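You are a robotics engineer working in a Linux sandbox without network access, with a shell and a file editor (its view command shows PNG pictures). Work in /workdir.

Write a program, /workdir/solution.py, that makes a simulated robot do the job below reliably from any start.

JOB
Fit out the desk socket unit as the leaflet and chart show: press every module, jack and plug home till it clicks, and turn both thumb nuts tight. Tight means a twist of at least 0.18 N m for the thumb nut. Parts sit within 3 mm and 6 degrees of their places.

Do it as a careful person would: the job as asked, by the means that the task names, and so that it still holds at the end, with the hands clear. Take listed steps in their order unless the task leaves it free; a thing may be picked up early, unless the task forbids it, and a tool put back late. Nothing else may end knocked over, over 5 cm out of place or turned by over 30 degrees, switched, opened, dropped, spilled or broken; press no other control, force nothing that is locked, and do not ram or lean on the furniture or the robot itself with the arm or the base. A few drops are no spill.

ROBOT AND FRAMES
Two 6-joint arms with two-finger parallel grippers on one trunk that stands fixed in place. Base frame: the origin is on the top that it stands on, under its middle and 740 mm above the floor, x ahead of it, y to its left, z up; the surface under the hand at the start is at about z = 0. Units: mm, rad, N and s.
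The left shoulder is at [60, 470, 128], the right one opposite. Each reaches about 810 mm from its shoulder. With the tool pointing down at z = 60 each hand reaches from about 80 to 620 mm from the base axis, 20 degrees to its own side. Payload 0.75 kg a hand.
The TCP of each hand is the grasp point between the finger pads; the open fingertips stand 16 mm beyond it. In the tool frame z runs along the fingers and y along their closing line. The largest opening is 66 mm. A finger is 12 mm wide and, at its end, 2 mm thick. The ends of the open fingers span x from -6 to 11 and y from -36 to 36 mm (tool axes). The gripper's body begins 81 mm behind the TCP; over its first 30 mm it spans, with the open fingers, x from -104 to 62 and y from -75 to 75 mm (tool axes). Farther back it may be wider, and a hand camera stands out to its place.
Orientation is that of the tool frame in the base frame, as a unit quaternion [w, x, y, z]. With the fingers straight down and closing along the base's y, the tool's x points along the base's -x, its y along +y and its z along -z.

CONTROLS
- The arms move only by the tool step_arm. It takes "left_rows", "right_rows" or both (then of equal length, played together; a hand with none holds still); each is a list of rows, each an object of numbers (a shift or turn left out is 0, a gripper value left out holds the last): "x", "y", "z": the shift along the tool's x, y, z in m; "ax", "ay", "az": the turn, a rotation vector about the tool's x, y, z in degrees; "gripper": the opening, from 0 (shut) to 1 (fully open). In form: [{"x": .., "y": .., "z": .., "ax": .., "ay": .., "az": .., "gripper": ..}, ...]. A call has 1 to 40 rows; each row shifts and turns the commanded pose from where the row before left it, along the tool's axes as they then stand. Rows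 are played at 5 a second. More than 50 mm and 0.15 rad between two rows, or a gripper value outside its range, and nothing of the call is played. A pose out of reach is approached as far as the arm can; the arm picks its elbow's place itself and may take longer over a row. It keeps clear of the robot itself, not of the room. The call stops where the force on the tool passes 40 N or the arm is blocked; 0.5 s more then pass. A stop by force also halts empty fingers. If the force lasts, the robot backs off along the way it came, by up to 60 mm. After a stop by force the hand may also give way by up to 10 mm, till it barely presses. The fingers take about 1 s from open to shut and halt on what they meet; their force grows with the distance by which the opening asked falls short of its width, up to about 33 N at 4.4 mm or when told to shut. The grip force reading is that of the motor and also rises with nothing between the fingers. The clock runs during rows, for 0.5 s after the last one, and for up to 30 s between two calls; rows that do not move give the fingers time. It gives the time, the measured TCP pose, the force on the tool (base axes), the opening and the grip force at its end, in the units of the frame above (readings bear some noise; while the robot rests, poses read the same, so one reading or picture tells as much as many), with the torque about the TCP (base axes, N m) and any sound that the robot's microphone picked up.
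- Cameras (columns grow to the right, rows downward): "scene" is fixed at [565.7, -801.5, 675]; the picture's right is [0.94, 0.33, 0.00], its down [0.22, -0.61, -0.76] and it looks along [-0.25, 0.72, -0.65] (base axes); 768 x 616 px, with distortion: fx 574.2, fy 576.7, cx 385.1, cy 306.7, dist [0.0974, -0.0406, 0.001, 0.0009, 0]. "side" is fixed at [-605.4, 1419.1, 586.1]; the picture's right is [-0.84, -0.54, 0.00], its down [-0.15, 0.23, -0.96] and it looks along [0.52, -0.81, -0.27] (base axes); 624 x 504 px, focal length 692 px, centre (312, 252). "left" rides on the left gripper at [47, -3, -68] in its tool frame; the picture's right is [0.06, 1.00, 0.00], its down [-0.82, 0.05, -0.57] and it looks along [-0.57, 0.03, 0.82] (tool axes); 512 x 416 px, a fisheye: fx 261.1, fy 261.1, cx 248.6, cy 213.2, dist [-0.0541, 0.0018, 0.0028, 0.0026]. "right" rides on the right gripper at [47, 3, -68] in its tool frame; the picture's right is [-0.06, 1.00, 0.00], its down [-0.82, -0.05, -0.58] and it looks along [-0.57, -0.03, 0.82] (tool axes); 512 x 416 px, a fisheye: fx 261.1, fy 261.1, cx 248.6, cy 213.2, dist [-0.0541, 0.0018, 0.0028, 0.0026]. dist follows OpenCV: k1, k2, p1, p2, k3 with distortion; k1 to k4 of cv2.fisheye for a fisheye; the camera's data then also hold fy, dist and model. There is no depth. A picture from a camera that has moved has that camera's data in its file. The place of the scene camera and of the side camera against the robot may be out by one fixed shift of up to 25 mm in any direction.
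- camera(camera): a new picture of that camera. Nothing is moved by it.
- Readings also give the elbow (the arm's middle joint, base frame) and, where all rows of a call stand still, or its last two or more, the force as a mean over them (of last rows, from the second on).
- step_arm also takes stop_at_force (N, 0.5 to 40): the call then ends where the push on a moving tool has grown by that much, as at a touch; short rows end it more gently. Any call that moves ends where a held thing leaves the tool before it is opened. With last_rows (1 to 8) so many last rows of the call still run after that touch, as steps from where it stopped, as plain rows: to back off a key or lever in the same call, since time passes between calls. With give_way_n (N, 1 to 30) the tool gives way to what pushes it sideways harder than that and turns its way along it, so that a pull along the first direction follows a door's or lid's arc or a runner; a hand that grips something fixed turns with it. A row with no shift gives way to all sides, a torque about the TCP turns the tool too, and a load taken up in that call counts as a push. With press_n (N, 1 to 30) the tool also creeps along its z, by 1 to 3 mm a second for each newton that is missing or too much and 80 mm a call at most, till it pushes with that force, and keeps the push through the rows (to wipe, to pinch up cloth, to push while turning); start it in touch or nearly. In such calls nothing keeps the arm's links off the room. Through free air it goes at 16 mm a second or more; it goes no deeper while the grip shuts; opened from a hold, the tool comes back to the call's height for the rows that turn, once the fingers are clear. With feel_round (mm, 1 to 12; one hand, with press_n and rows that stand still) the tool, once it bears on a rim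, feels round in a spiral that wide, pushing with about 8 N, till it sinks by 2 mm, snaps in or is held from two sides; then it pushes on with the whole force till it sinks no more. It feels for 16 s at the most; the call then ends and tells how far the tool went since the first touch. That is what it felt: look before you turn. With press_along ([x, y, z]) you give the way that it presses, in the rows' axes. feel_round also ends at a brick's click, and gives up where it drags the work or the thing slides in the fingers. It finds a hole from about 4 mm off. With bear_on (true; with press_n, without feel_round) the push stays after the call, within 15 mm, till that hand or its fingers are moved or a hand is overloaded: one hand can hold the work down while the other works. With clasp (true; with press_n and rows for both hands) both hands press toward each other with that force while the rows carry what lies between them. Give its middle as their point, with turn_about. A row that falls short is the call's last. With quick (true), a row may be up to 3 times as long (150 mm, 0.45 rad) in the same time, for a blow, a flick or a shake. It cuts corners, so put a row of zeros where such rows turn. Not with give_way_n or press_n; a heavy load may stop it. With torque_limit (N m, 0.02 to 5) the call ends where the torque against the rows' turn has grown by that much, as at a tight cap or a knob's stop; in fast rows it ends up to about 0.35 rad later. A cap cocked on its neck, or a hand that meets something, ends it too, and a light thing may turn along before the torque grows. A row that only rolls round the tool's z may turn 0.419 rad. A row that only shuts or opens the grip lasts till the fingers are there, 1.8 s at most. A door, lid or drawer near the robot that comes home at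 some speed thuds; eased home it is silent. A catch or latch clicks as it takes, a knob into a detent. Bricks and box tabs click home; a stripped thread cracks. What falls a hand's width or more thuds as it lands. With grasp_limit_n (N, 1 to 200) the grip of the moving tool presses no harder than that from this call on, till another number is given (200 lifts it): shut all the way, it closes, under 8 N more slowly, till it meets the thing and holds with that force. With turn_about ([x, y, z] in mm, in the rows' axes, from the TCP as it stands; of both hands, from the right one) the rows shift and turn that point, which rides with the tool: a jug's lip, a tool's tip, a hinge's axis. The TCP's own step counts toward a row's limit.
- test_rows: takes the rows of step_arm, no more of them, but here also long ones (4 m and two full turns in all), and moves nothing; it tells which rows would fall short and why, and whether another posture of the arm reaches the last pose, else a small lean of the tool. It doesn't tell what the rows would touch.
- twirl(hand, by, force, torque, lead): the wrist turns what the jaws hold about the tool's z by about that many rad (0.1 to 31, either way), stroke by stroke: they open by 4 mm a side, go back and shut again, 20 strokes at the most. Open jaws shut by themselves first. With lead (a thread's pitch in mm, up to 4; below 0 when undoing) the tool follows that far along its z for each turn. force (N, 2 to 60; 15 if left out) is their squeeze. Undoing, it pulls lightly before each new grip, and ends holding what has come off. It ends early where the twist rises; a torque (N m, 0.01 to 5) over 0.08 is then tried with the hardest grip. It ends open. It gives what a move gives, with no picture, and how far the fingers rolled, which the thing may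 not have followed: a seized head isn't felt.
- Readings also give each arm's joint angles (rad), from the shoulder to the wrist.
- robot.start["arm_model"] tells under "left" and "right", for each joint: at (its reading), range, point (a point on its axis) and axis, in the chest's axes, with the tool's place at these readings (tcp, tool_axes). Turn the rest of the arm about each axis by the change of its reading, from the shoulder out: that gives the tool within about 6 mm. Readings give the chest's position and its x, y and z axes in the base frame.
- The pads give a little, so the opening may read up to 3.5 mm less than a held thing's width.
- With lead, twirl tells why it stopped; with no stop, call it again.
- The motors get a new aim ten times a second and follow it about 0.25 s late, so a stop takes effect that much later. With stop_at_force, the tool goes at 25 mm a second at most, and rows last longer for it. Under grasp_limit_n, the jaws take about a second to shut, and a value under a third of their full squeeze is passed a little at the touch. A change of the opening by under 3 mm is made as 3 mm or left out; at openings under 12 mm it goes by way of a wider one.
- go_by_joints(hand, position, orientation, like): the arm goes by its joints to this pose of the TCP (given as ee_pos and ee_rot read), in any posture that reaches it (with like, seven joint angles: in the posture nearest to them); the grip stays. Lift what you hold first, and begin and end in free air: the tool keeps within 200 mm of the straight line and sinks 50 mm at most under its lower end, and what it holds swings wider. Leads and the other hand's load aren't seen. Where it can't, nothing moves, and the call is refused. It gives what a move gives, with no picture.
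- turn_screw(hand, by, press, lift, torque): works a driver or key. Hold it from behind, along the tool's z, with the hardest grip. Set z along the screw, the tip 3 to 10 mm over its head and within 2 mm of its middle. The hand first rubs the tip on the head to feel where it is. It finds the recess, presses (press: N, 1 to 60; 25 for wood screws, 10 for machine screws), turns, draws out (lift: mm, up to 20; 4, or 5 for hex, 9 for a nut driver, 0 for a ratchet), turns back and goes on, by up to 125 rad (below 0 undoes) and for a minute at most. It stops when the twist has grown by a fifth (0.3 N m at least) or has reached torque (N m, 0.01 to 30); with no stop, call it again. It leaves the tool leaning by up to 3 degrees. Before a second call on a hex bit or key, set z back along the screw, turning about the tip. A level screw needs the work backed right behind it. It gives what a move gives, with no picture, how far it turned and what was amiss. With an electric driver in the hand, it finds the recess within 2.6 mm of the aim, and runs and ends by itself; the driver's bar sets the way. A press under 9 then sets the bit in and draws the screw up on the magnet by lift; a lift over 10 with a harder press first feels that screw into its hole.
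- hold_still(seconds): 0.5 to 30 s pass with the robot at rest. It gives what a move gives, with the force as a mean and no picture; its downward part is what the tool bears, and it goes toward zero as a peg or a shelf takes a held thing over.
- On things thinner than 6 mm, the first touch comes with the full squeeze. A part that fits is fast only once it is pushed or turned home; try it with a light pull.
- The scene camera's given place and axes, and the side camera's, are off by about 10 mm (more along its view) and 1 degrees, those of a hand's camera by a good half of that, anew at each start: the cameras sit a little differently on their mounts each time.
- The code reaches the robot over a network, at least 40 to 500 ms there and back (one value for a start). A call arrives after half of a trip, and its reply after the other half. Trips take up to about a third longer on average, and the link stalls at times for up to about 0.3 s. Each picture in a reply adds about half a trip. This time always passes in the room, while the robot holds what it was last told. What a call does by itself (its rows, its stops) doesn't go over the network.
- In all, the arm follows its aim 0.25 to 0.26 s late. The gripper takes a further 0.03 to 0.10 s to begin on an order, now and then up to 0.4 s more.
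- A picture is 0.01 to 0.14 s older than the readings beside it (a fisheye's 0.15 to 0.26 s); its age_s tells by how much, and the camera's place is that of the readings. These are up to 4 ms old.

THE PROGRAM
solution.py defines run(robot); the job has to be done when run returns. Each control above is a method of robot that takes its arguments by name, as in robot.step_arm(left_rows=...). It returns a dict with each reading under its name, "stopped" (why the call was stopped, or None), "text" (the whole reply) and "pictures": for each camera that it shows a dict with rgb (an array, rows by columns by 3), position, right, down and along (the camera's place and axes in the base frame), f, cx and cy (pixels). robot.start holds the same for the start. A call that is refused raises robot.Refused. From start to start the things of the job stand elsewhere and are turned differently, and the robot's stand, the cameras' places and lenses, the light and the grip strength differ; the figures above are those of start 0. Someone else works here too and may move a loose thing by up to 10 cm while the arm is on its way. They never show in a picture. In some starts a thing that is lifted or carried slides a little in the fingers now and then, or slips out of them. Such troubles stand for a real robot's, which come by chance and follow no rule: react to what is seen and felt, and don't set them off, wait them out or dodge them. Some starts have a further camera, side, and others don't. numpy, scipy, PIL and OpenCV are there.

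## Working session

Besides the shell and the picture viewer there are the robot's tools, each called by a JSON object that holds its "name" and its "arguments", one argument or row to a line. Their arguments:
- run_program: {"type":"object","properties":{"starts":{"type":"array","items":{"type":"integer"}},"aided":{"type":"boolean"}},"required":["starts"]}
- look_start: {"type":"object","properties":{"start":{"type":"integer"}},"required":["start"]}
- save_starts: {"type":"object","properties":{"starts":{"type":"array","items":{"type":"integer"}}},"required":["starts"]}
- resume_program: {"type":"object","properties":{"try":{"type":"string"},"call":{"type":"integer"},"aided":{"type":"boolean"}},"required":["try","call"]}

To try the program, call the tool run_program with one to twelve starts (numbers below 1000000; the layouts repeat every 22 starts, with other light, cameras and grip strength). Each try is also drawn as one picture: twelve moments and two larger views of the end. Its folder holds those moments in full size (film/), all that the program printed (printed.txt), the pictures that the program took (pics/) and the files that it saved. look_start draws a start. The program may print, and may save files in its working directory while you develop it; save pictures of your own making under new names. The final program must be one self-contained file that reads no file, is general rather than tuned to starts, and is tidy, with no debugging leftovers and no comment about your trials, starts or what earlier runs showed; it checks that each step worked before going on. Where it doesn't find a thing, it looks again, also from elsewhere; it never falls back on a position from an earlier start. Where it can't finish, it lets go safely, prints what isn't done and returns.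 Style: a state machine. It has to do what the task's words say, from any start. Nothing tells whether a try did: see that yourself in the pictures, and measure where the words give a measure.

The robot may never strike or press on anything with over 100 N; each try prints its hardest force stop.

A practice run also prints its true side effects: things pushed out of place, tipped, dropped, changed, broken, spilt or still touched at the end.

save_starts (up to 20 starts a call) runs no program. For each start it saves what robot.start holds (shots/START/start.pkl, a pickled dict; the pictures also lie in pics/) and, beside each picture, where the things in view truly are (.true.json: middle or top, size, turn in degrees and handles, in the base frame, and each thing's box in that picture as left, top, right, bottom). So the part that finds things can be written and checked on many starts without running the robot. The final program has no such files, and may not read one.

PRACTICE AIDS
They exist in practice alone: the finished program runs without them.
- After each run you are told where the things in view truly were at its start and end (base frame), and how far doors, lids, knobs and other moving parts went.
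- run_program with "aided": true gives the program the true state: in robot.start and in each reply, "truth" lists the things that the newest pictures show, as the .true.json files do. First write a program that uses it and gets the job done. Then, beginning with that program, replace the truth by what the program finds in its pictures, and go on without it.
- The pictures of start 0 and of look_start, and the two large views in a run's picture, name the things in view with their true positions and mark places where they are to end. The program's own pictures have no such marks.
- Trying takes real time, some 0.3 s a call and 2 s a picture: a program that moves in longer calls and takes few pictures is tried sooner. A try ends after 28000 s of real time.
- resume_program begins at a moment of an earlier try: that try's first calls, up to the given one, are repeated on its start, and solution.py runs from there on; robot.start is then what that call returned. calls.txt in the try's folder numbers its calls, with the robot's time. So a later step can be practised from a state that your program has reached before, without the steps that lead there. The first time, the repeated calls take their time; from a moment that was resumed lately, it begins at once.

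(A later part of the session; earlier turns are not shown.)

```bash
cd /workdir; ls; wc -l src/*.py; grep -n "\] \* " src/*.py
```

```text
build.py
exp
lg
old
pics
runs
shots
solution.py
src
src_v1
start0
util.py
v
     6 src/0_head.py
   108 src/a_geom.py
   405 src/b_vision.py
   153 src/c_arm.py
   223 src/d_things.py
   120 src/e_parts.py
   210 src/e_rcontrol.py
   121 src/f_room.py
   144 src/g_move.py
   332 src/h_find.py
   252 src/h_survey.py
   233 src/i_plan.py
   673 src/k_job.py
  2980 total
src/b_vision.py:36:            xy = P[..., :2] * (t * (1 + s * (k[0] + s * (k[1] + s * (k[2] + s * k[3])))) / r)[..., None]
src/b_vision.py:42:            xy = np.stack([x * gain + 2 * k[2] * x * y + k[3] * (s + 2 * x * x),
src/b_vision.py:43:                           y * gain + 2 * k[3] * x * y + k[2] * (s + 2 * y * y)], -1)
src/b_vision.py:116:                n1, n2 = np.eye(3)[i] * (2 * si - 1), np.eye(3)[j] * (2 * sj - 1)
src/b_vision.py:149:            p = np.array([x, y, 0]) + rot_z(a)[:, 0] * diameter / 2
src/b_vision.py:214:    off = norm(centres - np.clip(centres @ line / (line @ line), 0, 1)[:, None] * line, axis=1) - norm(points - middle, axis=1).max()
src/b_vision.py:253:        self.local, self.uv, self.across = local, uv, along[:, ::-1] * (1, -1)
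src/b_vision.py:254:        self.weight = shape.weights[index] * np.minimum(length * 5 * shape.pitch / 2, 1.0)
src/b_vision.py:258:        grid = uv[:, None] + self.across[:, None] * steps[:, None]
src/b_vision.py:259:        profile = sum(sample(view.tone, grid + along[:, None] * s) for s in (-1.2, 0, 1.2)) / (3 * TONES)
src/b_vision.py:276:        gradient = ((self.view.project(P + np.eye(3)[:, None] * 0.1) - uv) * self.across).sum(2).T * 10
src/b_vision.py:344:        weight = shape.weights[index] * np.minimum(norm(along, axis=1) * 2.5 * shape.pitch, 1.0)
src/c_arm.py:10:ERROR_SD = np.r_[np.radians([1.0, 1.0, 1.0, 2.0, 2.0, 2.0]), np.radians([0.01, 0.1, 0.15, 0.4, 0.5, 1.0]), np.radians([0.2] * 6),
src/c_arm.py:11:                 [4, 4, 4], np.radians([0.5] * 3), [3, 3, 3], np.radians([0.45] * 3)]
src/c_arm.py:41:    w = T[..., :3, 3] - T[..., :3, 2] * WRIST - shoulder(hand)
src/c_arm.py:62:    levers = (loads[:, :, None] * (centres - points[:, None])).sum(1)
src/c_arm.py:63:    return levers[:, 0] * axes[:, 1] - levers[:, 1] * axes[:, 0]
src/c_arm.py:84:        return x[:6] + x[6:12] * weight_torques(*chain(self.hand, q)) + x[12:18] * (q - USUAL)
src/c_arm.py:90:        upper, forearm, T = links(self.hand, q + self.errors[:6] + self.errors[12:18] * (q - USUAL))
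src/c_arm.py:95:        return q - self.errors[12:18] * (q - USUAL)
src/e_rcontrol.py:196:        self.call("step_arm", **{arm.hand + "_rows": [{"az": math.degrees(angle / count)}] * count}, **options)
src/e_rcontrol.py:197:        arm.command = arm.command - np.eye(6)[5] * SIDE[arm.hand] * angle
src/g_move.py:127:        if not any(self.play({arm: [arm.command] * 4 for arm in widths}, widths, grasp_limit_n=squeeze) for _ in range(2)):
src/g_move.py:134:        places = target - R[:, :, 2] * distance
src/h_find.py:79:        votes = sum(self.maps[colour] * np.where(self.ground > 0, 0.5 if colour in NEUTRAL else 1, 1) for colour in colours)
src/h_find.py:108:    marks = face_marks(view, thing.shape, points, norm(grid, axis=1) > 14)[0] * seen
src/h_find.py:277:        colours = [colour] + ["red"] * any(t.shape.rocker for t in group)
src/h_survey.py:147:        poses = [pose(point, exp_rot(T[:3, 0] * rad(turn))) @ pose(-point) @ T for turn in range(-pitch, pitch + 1)]
src/h_survey.py:161:        for T in [thing.pose] + [thing.pose @ NUT.likeness] * (thing.kind is NUT and reach > SLID):
src/h_survey.py:170:            thing.empty_places += [thing.middle] * (thing.merit < SURE)
src/h_survey.py:190:            bases, shifts = [T] + [best.T] * (best is not near and twist > 1), level_shifts(reach, 1.5)[:, (0, 2, 1)] @ R.T
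src/i_plan.py:32:            rest = shape.boxes[np.abs(shape.boxes[:, :, 2].mean(1) - height) > np.ptp(shape.boxes[:, :, 2], axis=1) / 2 + axis[2] * width / 4]
src/k_job.py:156:            sink, way = body.touch(arm, start) - apply(start, TIP)[2] - 2.5, unit((end - arm.tool)[:3, 3] * (1, 1, 0))
src/k_job.py:160:                miss = (end - arm.tool)[:3, 3] * (1, 1, 0) + 0.5 * way
src/k_job.py:195:                thing.empty_places += [thing.middle] * (arm.width < EMPTY)
src/k_job.py:268:            self.body.play({arm: [arm.command] * 25 for arm in arms}, press_n=4, press_along=(-arms[0].tool[2, :3]).tolist())
src/k_job.py:343:        self.body.play({arm: [arm.command] * 3}, press_n=force, feel_round=3, press_along=(-arm.tool[2, :3]).tolist())
src/k_job.py:351:            whole = self.body.play({arm: list(np.linspace(arm.command, command, 4)[1:]) + [command] * 3})
src/k_job.py:497:            body.roll(arm, SIDE[arm.hand] * (arm.q[5] - end), 0.41)
src/k_job.py:600:                body.play({arm: [arm.command] * 10 for arm in self.arms}, press_n=10)
```

```bash
cd /workdir; ls runs | tail -20; ls runs/042_start108 runs/042_start110
```

```text
039_start94
039_start95
039_start96
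039_start97
039_start98
039_start99
040_start89
041_start89
042_start100
042_start101
042_start102
042_start103
042_start104
042_start105
042_start106
042_start107
042_start108
042_start109
042_start110
042_start111
runs/042_start108:
calls.txt
film
film.png
pics
printed.txt
solution.py

runs/042_start110:
calls.txt
film
film.png
pics
printed.txt
solution.py
```

```bash
cd /workdir; cat src/h_survey.py
```

```text
# ---------------------------------------------------------------- getting to know the arms and the table

CALIBRATION_SIGHTS = ((-30, 150, 200), (-40, 60, 190), (-20, 170, 190), (-50, 0, 200), (-10, -40, 190), (-70, 120, 190))
SURVEY_POINTS = ((250, 40), (430, 40), (440, 250), (440, 470), (260, 470), (250, 260), (90, 290), (100, 100))
PAD = TIP - 4 * EZ
SLID = 4.0
# How a held thing may have slipped: a little, far, or askew between the pads. For each, the turns to try (degrees about
# the tool's axes), the shifts' reach, how many fits, how far they may twist, and by how much they have to be better.
SLIPS = ((np.outer(range(-24, 25, 6), EY), 7.5, 6, 0.7, 0.025), (np.outer(range(-120, 121, 6), EY), 15, 20, 0.7, 0.04),
         (np.array(list(itertools.product(range(-21, 22, 7), (-10, 0, 10), range(-21, 22, 7)))), 3, 12, 4, 0.05))


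def search_unit(view, T, reach):
    """Find the unit when it is up to reach (mm) from T. Its bays look alike, so a far search also tries one bay further."""
    def best(starts):
        return best_fit([view], UNIT, starts, firm(30, 6), reaches=(10, 7, 5, 3, 2), most=400)

    poses = turned(T, view.on_plane(view.centre, 30)[0], np.arange(-6, 7, 2))
    poses = [shifted(S, d + EZ * z) for d in level_shifts(reach + 15, 45) for z in ((-11, 0, 11) if reach > 20 else (0,)) for S in poses]
    fit = best(best_starts([view], UNIT, poses, level_shifts(min(reach, 24), 3), 5 + reach // 6, most=160, apart=8))
    return best([fit.T @ pose(EY * PITCH * k) for k in range(-2, 3)]) if reach > 30 else fit


def see_fingers(views, geometry):
    """The camera's pose against the fingers, from views with the same opening."""
    fingers, kept = finger_shape(views[0].opening), [(v.T, v.free) for v in views]
    for view in views:
        view.T, view.free = geometry.mount, view.unmasked
    fit = max((fit_shape(views, fingers, pose(shift), firm(4, 0.6), reaches=(9, 5, 3, 2), anchor=pose())
               for shift in ((0, 0, 0), (0, 0, 3), (0, 0, -3), (2, 0, 0), (-2, 0, 0), (0, 2, 0), (0, -2, 0))), key=lambda f: f.score)
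    for view, (T, free) in zip(views, kept):
        view.T, view.free = T, free
    return inv(fit.T) @ geometry.mount, fit.score


class Scout(Mover):
    """Learns the arms' errors from pictures of the unit, and finds out where things are."""

    def look(self, arm):
        view = super().look(arm)
        view.table, view.limbs = self.room.table_tints.get(arm.hand), self.limbs(self.other(arm)) + self.limbs(arm)[:1]
        return view

    def calibrate(self, arm, calibration, reach):
        """Look at the unit in several postures, and at the hand's own fingers."""
        room, side, views, good = self.room, SIDE[arm.hand], [], 0
        for x, y, distance in ((None, None, None),) + CALIBRATION_SIGHTS:
            goal = self.vantage(arm, apply(room.unit, (x, y * side, 30)), distance, views, 0.3)[0] if views else pose((270, 70 * side, 200), DOWN)
            if goal is None:
                continue
            self.travel(arm, goal, OPENING)
            views.append(self.look(arm))
            fit = search_unit(views[-1], room.unit, (reach, 24, 24, 12)[min(good, 3)])
            log("cal", arm.hand, "%.2f" % fit.score, difference(fit.T, room.unit)[:3])
            if fit.score > 0.5:
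                calibration.add(views[-1], fit)
                calibration.solve(3)
                room.unit, good = calibration.unit, good + 1
        if good < 4:
            raise Trouble("the unit is not to be seen")
        arm.geometry.eye, score = see_fingers(views[:3], arm.geometry)
        log("fingers %.2f" % score)
        calibration.solve()
        return views

    def survey(self):
        """Calibrate both arms and take pictures of the whole table."""
        room, views = self.room, []
        calibration = Calibration({hand: arm.geometry for hand, arm in self.arms.items()}, room.unit)
        for arm, reach in zip(self.arms.values(), (105, 45)):
            self.park(self.other(arm))
            views += self.calibrate(arm, calibration, reach)
            for x, y in SURVEY_POINTS:
                goal, _ = self.vantage(arm, np.array([x, y * SIDE[arm.hand], 0.0]), 235)
                if goal is not None:
                    self.travel(arm, goal, OPENING)
                    views.append(self.look(arm))
                    fit = fit_shape(views[-1:], UNIT, room.unit, firm(3, 0.7))
                    if fit.score > 0.5 and fit.seen > 60:
                        calibration.add(views[-1], fit)
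                        calibration.solve()
                        room.unit = calibration.unit
        return [self.registered(view) for view in views]

    def registered(self, view):
        """A wide view, set right by the calibration and by the unit in it."""
        geometry = self.arms[view.hand].geometry
        view.T, view.free = geometry.tool(view.q) @ geometry.eye, view.unmasked.copy()
        mask_own_fingers(view, geometry.eye, view.opening)
        for boxes, T, margin in view.limbs:
            for box in boxes:
                strike_out(view, apply(inv(view.T) @ T, surface(box + [[-margin], [margin]], 25)))
        fit = fit_shape([view], UNIT, self.room.unit, firm(1.5, 0.3), self.room.shapes()[1:])
        if fit.score > 0.5 and fit.seen > 60:
            view.T = self.room.unit @ inv(fit.T) @ view.T
        read_table(view, self.room)
        return view

    def glance(self, point, distance, taken, slant_cost=1.0):
        """A list with a picture of a point, unlike those taken, or an empty one if no hand gets there."""
        options = [(self.vantage(arm, point, distance, taken, slant_cost), arm) for arm in self.arms.values()]
        (goal, _), arm = min(options, key=lambda o: o[0][1] + norm(o[1].tool[:3, 3] - point) / 300)
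        if goal is None:
            return []
        self.park(self.other(arm))
        self.travel(arm, goal, OPENING)
        return [self.registered(self.look(arm))]

    def seek(self, things, around, views=()):
        """Look for things until they are sure: round a point, in the bays, then all over the table; closely where one may be."""
        room, views, neared = self.room, list(views), []
        hints = [apply(room.unit, (0, bay_y(k), 4)) for k in range(1, 8) if not any(t.home and t.seat[1] == bay_y(k) for t in room.things)]
        sights = [(bay, 175, 4.0) for bay in hints[::2]] + [(np.array([x, y * side, 0.0]), 200, 1.0) for x, y in SURVEY_POINTS for side in (1, -1)]
        if around is not None:
            around = around * (1, 1, 0)
            sights = [(around, 200, 1.0), (around, 145, 4.0), (around, 145, 2.0)] + sorted(sights, key=lambda sight: norm(sight[0] - around))
            spots = around + (7, 7, 0) @ rot_z(circle_steps(90))
            hints += list(spots + EZ * terrain(spots, [(UNIT, room.unit)]).min())
        while True:
            if len(views) > 1:
                find_things(views, things, room, False, hints)
            log("seek", len(views), [(t.name, round(t.merit, 2), None if t.pose is None else t.middle.round()) for t in things])
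            things = [t for t in things if t.merit < SURE]
            fresh = [t for t in things if t.pose is not None and all(norm(t.middle - point) > 15 for point in neared)]
            things = [t for t in things if t in fresh or t.merit < CREDIBLE]
            if fresh:
                neared.append(fresh[0].middle)
                for _ in range(2):
                    views += self.glance(neared[-1], 135, views[-1:], 0.7)
            elif things and sights:
                point, distance, slant_cost = sights.pop(0)
                views += self.glance(point, distance, views[-30:], slant_cost)
            else:
                return

    def seek_frame(self, frame):
        views = []
        for y in (200, 60, -60, -200):
            views += self.glance(apply(self.room.unit, (FRAME_X / 2, y, 25)), 230, views)
        find_frame(views, frame, self.room, (0, STAND_TOP, HOUSING_TOP, 50, STUD_TOP), 120, 20)

    def sight_frame(self, view, frame, T, end, reach, pitch=0):
        """Fit the frame to a close view of one of its ends, which is within a reach (mm) of T's; it may hang from it by a pitch (degrees)."""
        others, point = self.room.shapes([frame]), apply(T, end)
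        poses = [pose(point, exp_rot(T[:3, 0] * rad(turn))) @ pose(-point) @ T for turn in range(-pitch, pitch + 1)]
        shifts = (level_shifts(reach, 1)[:, None] + np.outer(np.arange(-(reach // 2), reach // 2 + 1), 2 * EZ)).reshape(-1, 3)
        fits = [fit_shape([view], frame.shape, S, firm((1.5, 1.5, 0.7), 0.6, lever=S[:3, :3] @ end), others)
                for S in [T] + best_starts([view], frame.shape, poses, shifts, 4, others, 150, 2)]
        fit = max(fits, key=lambda f: f.score - 0.02 * abs((apply(f.T, end) - point)[2]))
        log("  frame %.2f" % fit.score, apply(fit.T, end) - point, np.degrees(difference(fit.T, T)[3:]))
        show(view, "frame", frame, fit.T, end)
        return fit

    def sight_lying(self, view, thing, reach):
        """Set a thing's pose right by a close view. Returns how the arm misplaces things there, if the unit is near enough to tell."""
        others, local = self.room.shapes([thing]), apply(inv(self.room.unit), thing.middle)
        error = self.sight_place(view, local, []) if norm(UNIT.points - local, axis=1).min() < 45 else pose()
        fit = settle([view], thing, [thing.pose], others)
        for T in [thing.pose] + [thing.pose @ NUT.likeness] * (thing.kind is NUT and reach > SLID):
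            poses = turned(T, thing.middle, np.arange(-2, 3) * reach / 1.5)
            rival = settle([view], thing, best_starts([view], thing.shape, poses, level_shifts(reach, 1.5), 2, others, 100, 2) or [T], others)
            fit = rival if rival.merit > fit.merit + 0.03 else fit
        log("  lying %.2f %.2f" % (fit.merit, fit.score), difference(fit.T, thing.pose) * (1, 1, 1, 57, 57, 57))
        show(view, "lying", thing, fit.T)
        if fit.merit > LIKELY or fit.score > 0.42:
            thing.pose = fit.T
        elif shown(view, apply(thing.pose, thing.shape.inner), others).mean() > 0.4:
            thing.empty_places += [thing.middle] * (thing.merit < SURE)
            thing.lose(thing.middle)
            raise Trouble("it is no longer there")
        return error

    def fit_load(self, views, arm, give, others):
        """The fit of a held thing near where it is known to sit, with some give (mm, degrees), and the best of all the ways
        in which it may have slid or turned between the fingers."""
        thing, R, pad, T = arm.load, arm.tool[:3, :3], apply(arm.tool, PAD), arm.tool @ arm.known_grasp
        shape = thing.shape

        def fitted(start, shift, turn):
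            fit = fit_shape(views, shape, start, firm(shift, turn, R, pad - start[:3, 3]), others, (4, 3, 2), most=300)
            astray = box_distance(apply(inv(fit.T), pad + 2 * R[:, 2]) - shape.middle, (shape.hi - shape.lo) / 2)
            merit = np.mean([merit_of([view], thing, fit.T, others, 0) for view in views])
            fit.merit = merit + 0.3 * (fit.score - merit) * (len(views) > 1) - 0.03 * astray
            return fit

        near = best = fitted(T, *give)
        for turns, reach, count, twist, margin in SLIPS:
            bases, shifts = [T] + [best.T] * (best is not near and twist > 1), level_shifts(reach, 1.5)[:, (0, 2, 1)] @ R.T
            poses = [pose(pad, exp_rot(R @ rad(turn))) @ pose(-pad) @ base for base in bases for turn in turns]
            starts = best_starts(views, shape, poses, shifts, count, others, 100, 2)
            rival = max((fitted(start, (1.3, give[0][1] + twist / 5, 1.3), (twist, 3, twist)) for start in starts), key=lambda fit: fit.merit)
            best = rival if rival.merit > best.merit + margin else best
            if best.score > 0.55:
                break
        log("  load %.2f %.2f" % (near.merit, near.score), (inv(arm.tool) @ near.T - arm.known_grasp)[:3, 3], np.degrees(R.T @ difference(near.T, T)[3:]), arm.width, *(() if best is near else ("best %.2f %.2f" % (best.merit, best.score), (inv(arm.tool) @ best.T - arm.known_grasp)[:3, 3], np.degrees(R.T @ difference(best.T, T)[3:]))))
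        show(views[0], "load", thing, near.T)
        show(views[0], "rival", thing, best.T) if best is not near else None
        return near, best

    def sight_load(self, arm, view):
        """Set right how a held thing sits in the fingers, by the hand's own view. Returns False if it seems to have slid.

        That view tells little along its own line, so it may only raise a doubt."""
        near, best = self.fit_load([view], arm, ((0.8, 0.35, 0.5), (0.7, 1, 0.7)), self.room.shapes())
        if near.score > 0.4 and crosswise(view, arm.load, near.T):
            arm.hold(arm.load, arm.known_grasp @ QUARTER_TURN, arm.held_width)
            return False
        arm.doubt = (best.merit - near.merit) * (arm.load.shape.apart(best.T, near.T) > SLID) + max(0.3 - near.score, 0)
        arm.grasp = inv(view.tool) @ near.T
        arm.seeming_grasp = inv(view.tool) @ (best if arm.doubt > arm.leeway else near).T
        return arm.doubt <= arm.leeway

    def sight_load_sidelong(self, arm, side):
        """Learn anew how a held thing sits in the fingers, by a view from the other hand together with its own."""
        own, fingers = self.look(arm), solid_shape(gripper_boxes(arm.width)[:-len(BODY_BOXES)])
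        _, best = self.fit_load([side, own], arm, ((1.5, 0.8, 1.5), (0.7, 2, 0.7)), [(fingers, arm.tool)])
        if best.score > 0.3 and arm.load.shape.apart(best.T, arm.tool @ arm.known_grasp) > 0.7 * SLID:
            grasp = inv(arm.tool) @ best.T
            arm.hold(arm.load, shifted(grasp, EY * apply(arm.known_grasp @ inv(grasp), PAD)[1]), arm.held_width)
        self.sight_load(arm, own)
        arm.leeway = max(arm.leeway, arm.doubt + 0.03)

    def sight_place(self, view, point, others, host=None):
        """Set a close view right by what is fitted round a point of the unit. Returns how the arm misplaces that point's surroundings."""
        room = self.room
        origin = room.unit @ pose(point)
        fitted = [t for t in room.placed() if t.home]
        loose = [(t.shape, t.pose) for t in room.placed(fitted)] + others
        near = joined([(UNIT, inv(origin) @ room.unit)] + [(t.shape, inv(origin) @ t.pose) for t in fitted], 85)
        starts = [origin] + best_starts([view], near, [origin], level_shifts(4, 1), 1, loose, 200)
        fit = best_fit([view], near, starts, firm((1.5, 1.5, 0.7), 0.25), loose, reaches=(5, 3, 2), anchor=origin)
        error = fit.T @ inv(origin) if fit.score > 0.3 else pose()
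        log("  place %.2f %d" % (fit.score, fit.seen), (fit.T - origin)[:3, 3])
        if host:
            around = [(t.shape, error @ t.pose) for t in fitted if t is not host] + loose
            fit = fit_shape([view], host.shape, error @ host.pose, firm((0.5, 0.5, 0.3), (0.2, 0.2, 0.7)), around, (3, 2))
            error = fit.T @ inv(host.pose) if fit.score > 0.4 else error
            log("  host %.2f %d" % (fit.score, fit.seen), apply(error, origin[:3, 3]) - origin[:3, 3])
        view.T = inv(error) @ view.T
        return error

    def sight_seated(self, view, thing):
        """Set right the pose of a thing that is in its seat or over it. Returns the fit's merit and the arm's error there."""
        error = self.sight_place(view, thing.seat + EZ * thing.kind.depth, [], thing.host)
        seat, others = self.room.seat_near(thing, thing.pose), self.room.shapes([thing])
        fit = fit_in_hole([view], thing, seat, np.r_[(thing.pose - seat)[2, 3], thing.heights], others)
        thing.pose = fit.T
        log("  seated %.2f %.2f" % (fit.merit, fit.score), difference(fit.T, seat) * (1, 1, 1, 57, 57, 57))
        show(view, "seated", thing, fit.T)
        return fit.merit, error
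```

```bash
cd /workdir; sed -n 1,340p src/k_job.py
```

```text
# ---------------------------------------------------------------- the job

State = enum.Enum("State", "SURVEY CHOOSE SEEK DRAG APPROACH TAKE CHECK_HOLD DECIDE HAND_OVER SET_DOWN INSERT INSPECT PRESS GAUGE "
                           "TIGHTEN TAKE_FRAME SET_FRAME INSPECT_FRAME RECOVER FINISH END")
MOST_EFFORTS, MOST_FRUITLESS, MOST_TROUBLES = 60, 4, 100
AWKWARD = 13
TIGHTENING, NUT_OPENING = (0.28, 0.28, 0.25, 0.25, 0.21, 0.21), 33.0
PRESSES = (10, 18, 26, 32, 32)
OFFSETS = ((0.6, 0), (0, 0), (2, 0), (0.6, 1.5), (0.6, -1.5), (-1.5, 0))


class Job:
    """The state machine. Each state is the method of its name, and returns the next state."""

    def __init__(self, robot):
        self.room = Room(make_things())
        self.body = Scout(robot, self.room)
        self.arms = list(self.body.arms.values())
        self.thing, self.plan, self.arm, self.detail, self.attempt = None, None, None, None, None
        self.reached, self.failed, self.troubles = None, None, 0

    def run(self, state=State.SURVEY):
        while state is not State.END:
            log(state.name, self.thing and self.thing.name, job=self, state=state)
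            self.attempt = None if state is not State.RECOVER else self.attempt
            try:
                state = getattr(self, state.name.lower())()
            except Trouble as trouble:
                log("TROUBLE", trouble)
                self.troubles, self.failed = self.troubles + 1, state
                state = State.END if state is State.FINISH else State.RECOVER if self.troubles < MOST_TROUBLES else State.FINISH
            self.listen()
        undone = [thing.name for thing in self.room.things if not thing.home]
        print("Not done: " + ", ".join(undone) if undone else "Every part has clicked home and both thumb nuts are tight.")

    def listen(self):
        """Note what has clicked in and what has popped out. Returns whether the thing in hand is clicked in."""
        sounds, self.body.sounds = self.body.sounds, []
        for sound in sounds:
            fast = [t for t in self.room.things if t.clicked]
            if sound != "pop" and self.thing:
                self.thing.clicked = True
            elif fast:
                loosened = self.thing if self.thing in fast else min(fast, key=lambda t: min(norm(t.middle - a.tool[:3, 3]) for a in self.arms))
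                loosened.clicked, loosened.home = False, False
        return bool(self.thing and self.thing.clicked)

    def survey(self):
        room = self.room
        views = self.body.survey()
        frame, loose = next(t for t in room.things if t.kind is FRAME), [t for t in room.things if t.kind is not FRAME]
        find_frame(views, frame, room, (STAND_TOP,), 15, 4)
        find_boards(views, room)
        find_things(views, loose, room, True)
        room.unexplored = []
        log("unit", room.unit[:3, 3], [(t.name, round(t.merit, 2)) for t in room.things if t.merit < SURE])
        self.body.seek([t for t in loose if t.merit < SURE], None, views)
        for thing in loose:
            thing.searches = int(thing.pose is None)
        left, right = (t for t in loose if t.kind is NUT)
        if left.pose is not None and right.pose is not None and left.pose[1, 3] < right.pose[1, 3]:
            left.pose, right.pose = right.pose, left.pose
        return State.CHOOSE

    def in_the_way(self, thing, margin):
        """The loose things that are on a thing's way into its seat, or that lie on the frame."""
        seat = self.room.seats(thing)[0]
        poses = lifted(seat, np.arange(2, thing.kind.depth + 25, 8)[:, None])
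        if thing.kind is FRAME:
            poses = np.concatenate([poses, lifted(thing.pose, np.array([[8], [20]]))])
        hulls = shape_hulls(thing.shape, pose())
        return [t for t in self.room.placed([thing]) if not (t.home or t.entered or t.kind is FRAME)
                and clearance(hulls, poses, Blocks([(t.shape.boxes, t.pose, 0)]), margin + 1).min() < margin]

    def start_on(self, thing, aside):
        """Plan for a thing. Returns the state that begins with it, or None if there is no way."""
        if thing.efforts >= MOST_EFFORTS:
            return None
        self.thing, thing.efforts = thing, thing.efforts + 1
        self.plan = Plan(self.body, thing, aside)
        cost = self.plan.pick(self.arms).cost
        if cost > AWKWARD and not thing.entered and thing.pose[2, 2] < 0.9:
            thing.pose = thing.levelled()
            cost, self.detail = self.plan.pick(self.arms).cost, self.plan.drag(self.arms)
            log("  drag %.1f for %.1f" % (self.detail.cost, cost))
            if self.detail.cost + thing.drags < cost:
                thing.drags += 1
                return State.DRAG
        return State.APPROACH if np.isfinite(cost) else None

    def set_aside(self, things):
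        """Begin to move the first of some things that can be moved out of the way; it stays evicted till it has been put down."""
        for thing in dict.fromkeys(things):
            if state := self.start_on(thing, True):
                thing.evicted = True
                return state

    def choose(self):
        """Take the leaflet's steps in their order; first find what is lost, and clear away what is in the way."""
        todo = [t for t in self.room.things if not t.home]
        stage = min((t.stage for t in todo), default=math.inf)
        self.thing = next((t for t in todo if t.pose is None and t.searches < (3 if t.stage == stage or t.evicted else 1)), None)
        if self.thing:
            return State.SEEK
        due = [t for t in todo if t.stage == stage and t.pose is not None and t.efforts < MOST_EFFORTS]
        due.sort(key=lambda t: (not t.entered, t.efforts // 8, round(t.shape.hi[2]), abs(t.middle[1])))
        early = [t for t in todo if t.entered and t.host and not t.clicked and (not t.host.entered or t.stage > FRAME_STEP >= stage)]
        early += [t for t in todo if t.evicted and t.pose is not None]
        blockers = {t: [] if t.entered else self.in_the_way(t, -1) for t in due}
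        if state := self.set_aside(sum(blockers.values(), early)):
            return state
        for thing in (t for t in due if not blockers[t]):
            if thing.kind is FRAME or thing.entered:
                self.thing, thing.efforts = thing, thing.efforts + 1
                doubtful = thing.host and thing.host.twofold and not thing.clicked and (thing.on_trial or thing.presses)
                special = {FRAME: State.INSPECT_FRAME if thing.entered else State.TAKE_FRAME, NUT: State.TIGHTEN}
                return special.get(thing.kind, State.GAUGE if doubtful else State.PRESS)
            if state := self.start_on(thing, False):
                return state
        for thing in due:
            near = [t for t in self.room.placed([thing]) if not (t.home or t.entered or t.kind is FRAME)
                    and norm(t.middle - thing.middle) < t.shape.radius + thing.shape.radius + 25]
            if state := self.set_aside(near + self.in_the_way(thing, 25)):
                return state
        for thing in due:
            thing.efforts += 6
            thing.lose(thing.middle)
        return State.CHOOSE if due else State.FINISH

    def seek(self):
        thing = self.thing
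        thing.searches += 1
        if thing.twofold:
            thing.proven, thing.turns = False, 2
        if thing.kind is FRAME:
            self.body.seek_frame(thing)
        else:
            self.body.seek([t for t in self.room.things if t.pose is None and t.colour == thing.colour], thing.last_seen)
        if thing.pose is not None:
            thing.searches = 0
        return State.CHOOSE

    def drag(self):
        """Drag a thing that lies too near a wall with the shut fingertips."""
        body, thing, (_, arm, tool, goal) = self.body, self.thing, self.detail
        self.arm, self.attempt, planned = arm, (arm.hand, thing.pose @ tool), thing.pose
        body.park(body.other(arm))
        body.travel(arm, lifted(thing.pose @ tool, 48), 50)
        error = body.sight_lying(body.look(arm), thing, 7.5)
        if thing.shape.apart(thing.pose, planned) < SLID:
            body.grip({arm: 0})
            start, end = error @ thing.pose @ tool, error @ goal @ tool
            body.slide(arm, lifted(start, 12))
            sink, way = body.touch(arm, start) - apply(start, TIP)[2] - 2.5, unit((end - arm.tool)[:3, 3] * (1, 1, 0))
            here, aim = lifted(arm.tool, -2.5), lifted(end, sink)
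            for _ in range(7):
                body.play({arm: arm.commands(arm.line(here, aim, 1.5))[:-1]})
                miss = (end - arm.tool)[:3, 3] * (1, 1, 0) + 0.5 * way
                log("  dragged", (arm.tool - end)[:3, 3], arm.force)
                if norm(miss) < 0.8:
                    break
                here, aim = aim, shifted(aim, np.clip(miss, -2.5, 2.5))
            body.relax(arm)
            thing.pose = goal
            body.withdraw(arm, 48, EZ)
        return State.CHOOSE

    def stand_off(self, arms):
        """Go near the best grasp, and return it."""
        pick = self.plan.pick(arms)
        if not np.isfinite(pick.cost):
            raise Trouble("no way to take it")
        self.arm, self.thing.pose, self.attempt = pick.arm, pick.pose, (pick.arm.hand, pick.pose @ pick.tool)
        goal = lifted(backed(pick.pose @ pick.tool, 25), 28)
        log("  pick %.1f" % pick.cost, self.arm.hand, "site", self.plan.grasps.points[pick.number][2], self.plan.grasps.widths[pick.number], "open", pick.opening, "tilt %.0f" % angle_to(goal[:3, 2], -EZ), "skew %.0f" % angle_to(pick.tool[:3, 1], self.plan.grasps.tools[pick.number, :3, 1]), self.thing.middle)
        if np.abs(difference(goal, self.arm.tool) / (12, 12, 12, 0.2, 0.2, 0.2)).max() > 1 or abs(pick.opening - self.arm.width) > 2:
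            self.body.park(self.body.other(self.arm))
            self.body.travel(self.arm, goal, pick.opening)
        return pick

    def approach(self):
        self.detail = self.stand_off(self.arms).cost
        self.body.sight_lying(self.body.look(self.arm), self.thing, 7.5)
        return State.TAKE

    def close_on(self, arm, number, T, opening):
        """Shut the fingers on the thing at T, which they square and centre, or else open them again."""
        grasps, thing = self.plan.grasps, self.thing
        self.body.grip({arm: 0})
        log("  shut", arm.width, grasps.widths[number], arm.force)
        if abs(arm.width + 0.7 - grasps.widths[number]) > 2.6:
            if thing.pose is not None:
                thing.empty_places += [thing.middle] * (arm.width < EMPTY)
                thing.lose(thing.middle)
            self.body.grip({arm: opening})
            raise Trouble("the fingers did not shut on it as they should")
        T = inv(self.reached) @ T
        point, closing = apply(T, grasps.points[number]), T[:3, :3] @ grasps.tools[number, :3, 1]
        arm.hold(thing, pose(point * (1, 0, 1), exp_rot(np.cross(closing, EY))) @ pose(-point) @ T, grasps.widths[number])

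    def reach(self, arm, goal, most=6):
        self.body.slide(arm, goal, 5)
        miss = norm(apply(arm.tool, TIP) - apply(goal, TIP))
        log("  reached", apply(inv(goal), arm.tool[:3, 3]), arm.force)
        if miss > most:
            raise Trouble("the fingers were held up")
        if miss > 1.6:
            self.body.slide(arm, goal, 3)
            log("  reached", apply(inv(goal), arm.tool[:3, 3]), arm.force)
        self.reached = arm.tool

    def take(self):
        body, thing = self.body, self.thing
        if self.plan.pick([self.arm]).cost > self.detail + 3:
            return State.CHOOSE
        pick, arm = self.stand_off([self.arm]), self.arm
        body.slide(arm, backed(thing.pose @ pick.tool, 18), 10)
        error = body.sight_lying(body.look(arm), thing, 3)
        wedged = clearance(gripper_hulls(arm.width), (thing.pose @ pick.tool)[None], self.plan.blocks, 1)[0] < -0.5
        self.reach(arm, error @ thing.pose @ pick.tool, 14 if wedged else 6)
        if wedged:
            body.grip({arm: 0}, 7)
            body.relax(arm)
            self.reached = arm.tool
        self.close_on(arm, pick.number, error @ thing.pose, pick.opening)
        where, thing.pose, thing.fruitless = thing.middle, None, 0
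        body.withdraw(arm, 60, EZ)
        self.listen()
        thing.lose(where)
        return State.DECIDE if body.sight_load(arm, body.look(arm)) else State.CHECK_HOLD

    def check_hold(self):
        """Let the other hand see from the side how the thing sits in the fingers."""
        body, holder = self.body, self.arm
        viewer, holder.leeway = body.other(holder), max(holder.leeway, holder.doubt + 0.03)
        stance = inv(holder.grasp) @ pose(PAD, rot_x(rad(-90 * SIDE[holder.hand]))) @ pose((0, 0, -45 - holder.held_width / 2))
        place = meeting(body, holder, stance, OPENING)
        body.park(viewer)
        body.travel(holder, place @ inv(holder.grasp))
        body.travel(viewer, holder.tool @ holder.grasp @ stance, OPENING)
        body.sight_load_sidelong(holder, body.look(viewer))
        body.park(viewer)
        return State.DECIDE

    def decide(self):
        """Pick the next move with the held thing. If there is none, lay it on a free part of the table, however it is held."""
        thing, arm = self.thing, self.arm
        thing.efforts += 1
        cost, state, self.detail = self.plan.next_move(arm)
        if not self.plan.aside and (thing.efforts > MOST_EFFORTS or not np.isfinite(cost)):
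            self.plan = Plan(self.body, thing, True)
            cost, state, self.detail = self.plan.next_move(arm)
        log("  next %.1f" % cost, self.arm.hand, "tilt %.0f" % angle_to(inv(self.arm.grasp)[:3, 2], -EZ))
        if np.isfinite(cost) and thing.efforts < MOST_EFFORTS + 5 and (thing.fruitless < MOST_FRUITLESS or state is State.SET_DOWN):
            return state
        places, costs = free_places(self.room, thing, self.room.blocks(), ((250, 330 * SIDE[arm.hand]),), 150)
        with contextlib.suppress(Trouble, ValueError):
            self.body.travel(arm, pose(np.r_[places[costs.argmin(), :2, 3], 110], DOWN))
        self.put_off([arm])
        return State.CHOOSE

    def put_off(self, arms):
        """Lower what the hands hold till it bears, and let go."""
        for _ in range(3):
            heights = [arm.tool[2, 3] for arm in arms]
            self.body.play({arm: [arm.command] * 25 for arm in arms}, press_n=4, press_along=(-arms[0].tool[2, :3]).tolist())
            if max(height - arm.tool[2, 3] for height, arm in zip(heights, arms)) < 40:
                break
        for arm in arms:
            arm.load.lose(apply(arm.tool, TIP))
        self.let_go({arm: arm.width + 12 for arm in arms})

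    def let_go(self, openings, distance=22, rise=30):
        for arm in openings:
            arm.load = None
        self.body.grip(openings)
        for arm in openings:
            self.body.withdraw(arm, distance)
            if rise:
                self.body.withdraw(arm, rise, EZ)

    def hand_over(self):
        body, thing, giver, number = self.body, self.thing, self.arm, self.detail
        taker, grasp = body.other(giver), self.plan.grasps.tools[number]
        opening, self.attempt = self.plan.grasps.widths[number] + 2 * PASS_SLACK, ("pass", grasp)
        place = meeting(body, giver, grasp, opening)
        log("  meet", place[:3, 3], "site", self.plan.grasps.points[number][2], self.plan.grasps.widths[number], "V %.0f" % angle_to(grasp[:3, 2], inv(giver.grasp)[:3, 2]))
        body.park(taker)
        body.travel(giver, place @ inv(giver.grasp))
        if not body.sight_load(giver, body.look(giver)):
            return State.CHECK_HOLD
        T, views = giver.tool @ giver.grasp, []
        body.travel(taker, backed(T @ grasp, 62), opening)
        views.append(body.look(taker))
        body.slide(taker, backed(T @ grasp, 22), 10)
        views.append(body.look(taker))
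        hand = [(solid_shape(gripper_boxes(giver.width)), giver.tool)]
        fits = [fit_shape(views, thing.shape, shifted(T, d), firm(1.2, 0.8, lever=T[:3, :3] @ thing.shape.middle), hand, (5, 3, 2), T, 200)
                for d in np.r_[np.zeros((1, 3)), np.eye(3) * 2.5, np.eye(3) * -2.5]]
        fit = max(fits, key=lambda f: f.score - 0.01 * norm(f.T - T) ** 2)
        log("  offered %.2f" % fit.score, difference(fit.T, T) * (1, 1, 1, 57, 57, 57))
        show(views[1], "offered", thing, fit.T)
        if fit.score < 0.45 and not body.sight_load(giver, body.look(giver)):
            body.withdraw(taker, 50)
            return State.CHECK_HOLD
        T = fit.T if fit.score > 0.35 else T
        self.reach(taker, T @ grasp)
        self.close_on(taker, number, T, opening)
        self.arm = taker
        self.let_go({giver: giver.held_width + 2 * PASS_SLACK}, 65, 0)
        steady = body.sight_load(taker, body.look(taker))
        body.park(giver)
        return State.DECIDE if steady else State.CHECK_HOLD

    def set_down(self):
        """Put the held thing on the table. If it is a module that did not go home, a thing that was not surely found may be in its bay."""
        body, arm, thing, (place, opening) = self.body, self.arm, self.thing, self.detail
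        self.attempt = arm.hand, place @ inv(arm.grasp)
        log("  down at", apply(place, thing.shape.middle), place[2, :3])
        body.park(body.other(arm))
        body.travel(arm, lifted(place, 50) @ inv(arm.grasp))
        if not body.sight_load(arm, body.look(arm)):
            return State.CHECK_HOLD
        body.slide(arm, lifted(place, 8) @ inv(arm.grasp), 10)
        body.slide(arm, lifted(place, -1) @ inv(arm.grasp), 2.5)
        height = (arm.tool @ arm.grasp - place)[2, 3]
        log("  down", (arm.tool @ arm.grasp - place)[:3, 3], arm.force)
        if height > 5:
            raise Trouble("something is under it")
        thing.pose, thing.merit = lifted(arm.tool @ arm.grasp, -height), SURE
        if thing.evicted and thing.offered and thing.kind is MODULE:
            for other in (t for t in self.room.things if t.merit < SURE and not t.entered and t.kind is not FRAME):
                other.lose(apply(self.room.unit, thing.seat))
                other.searches = 0
        thing.evicted = False
        self.let_go({arm: opening})
        return State.CHOOSE
```

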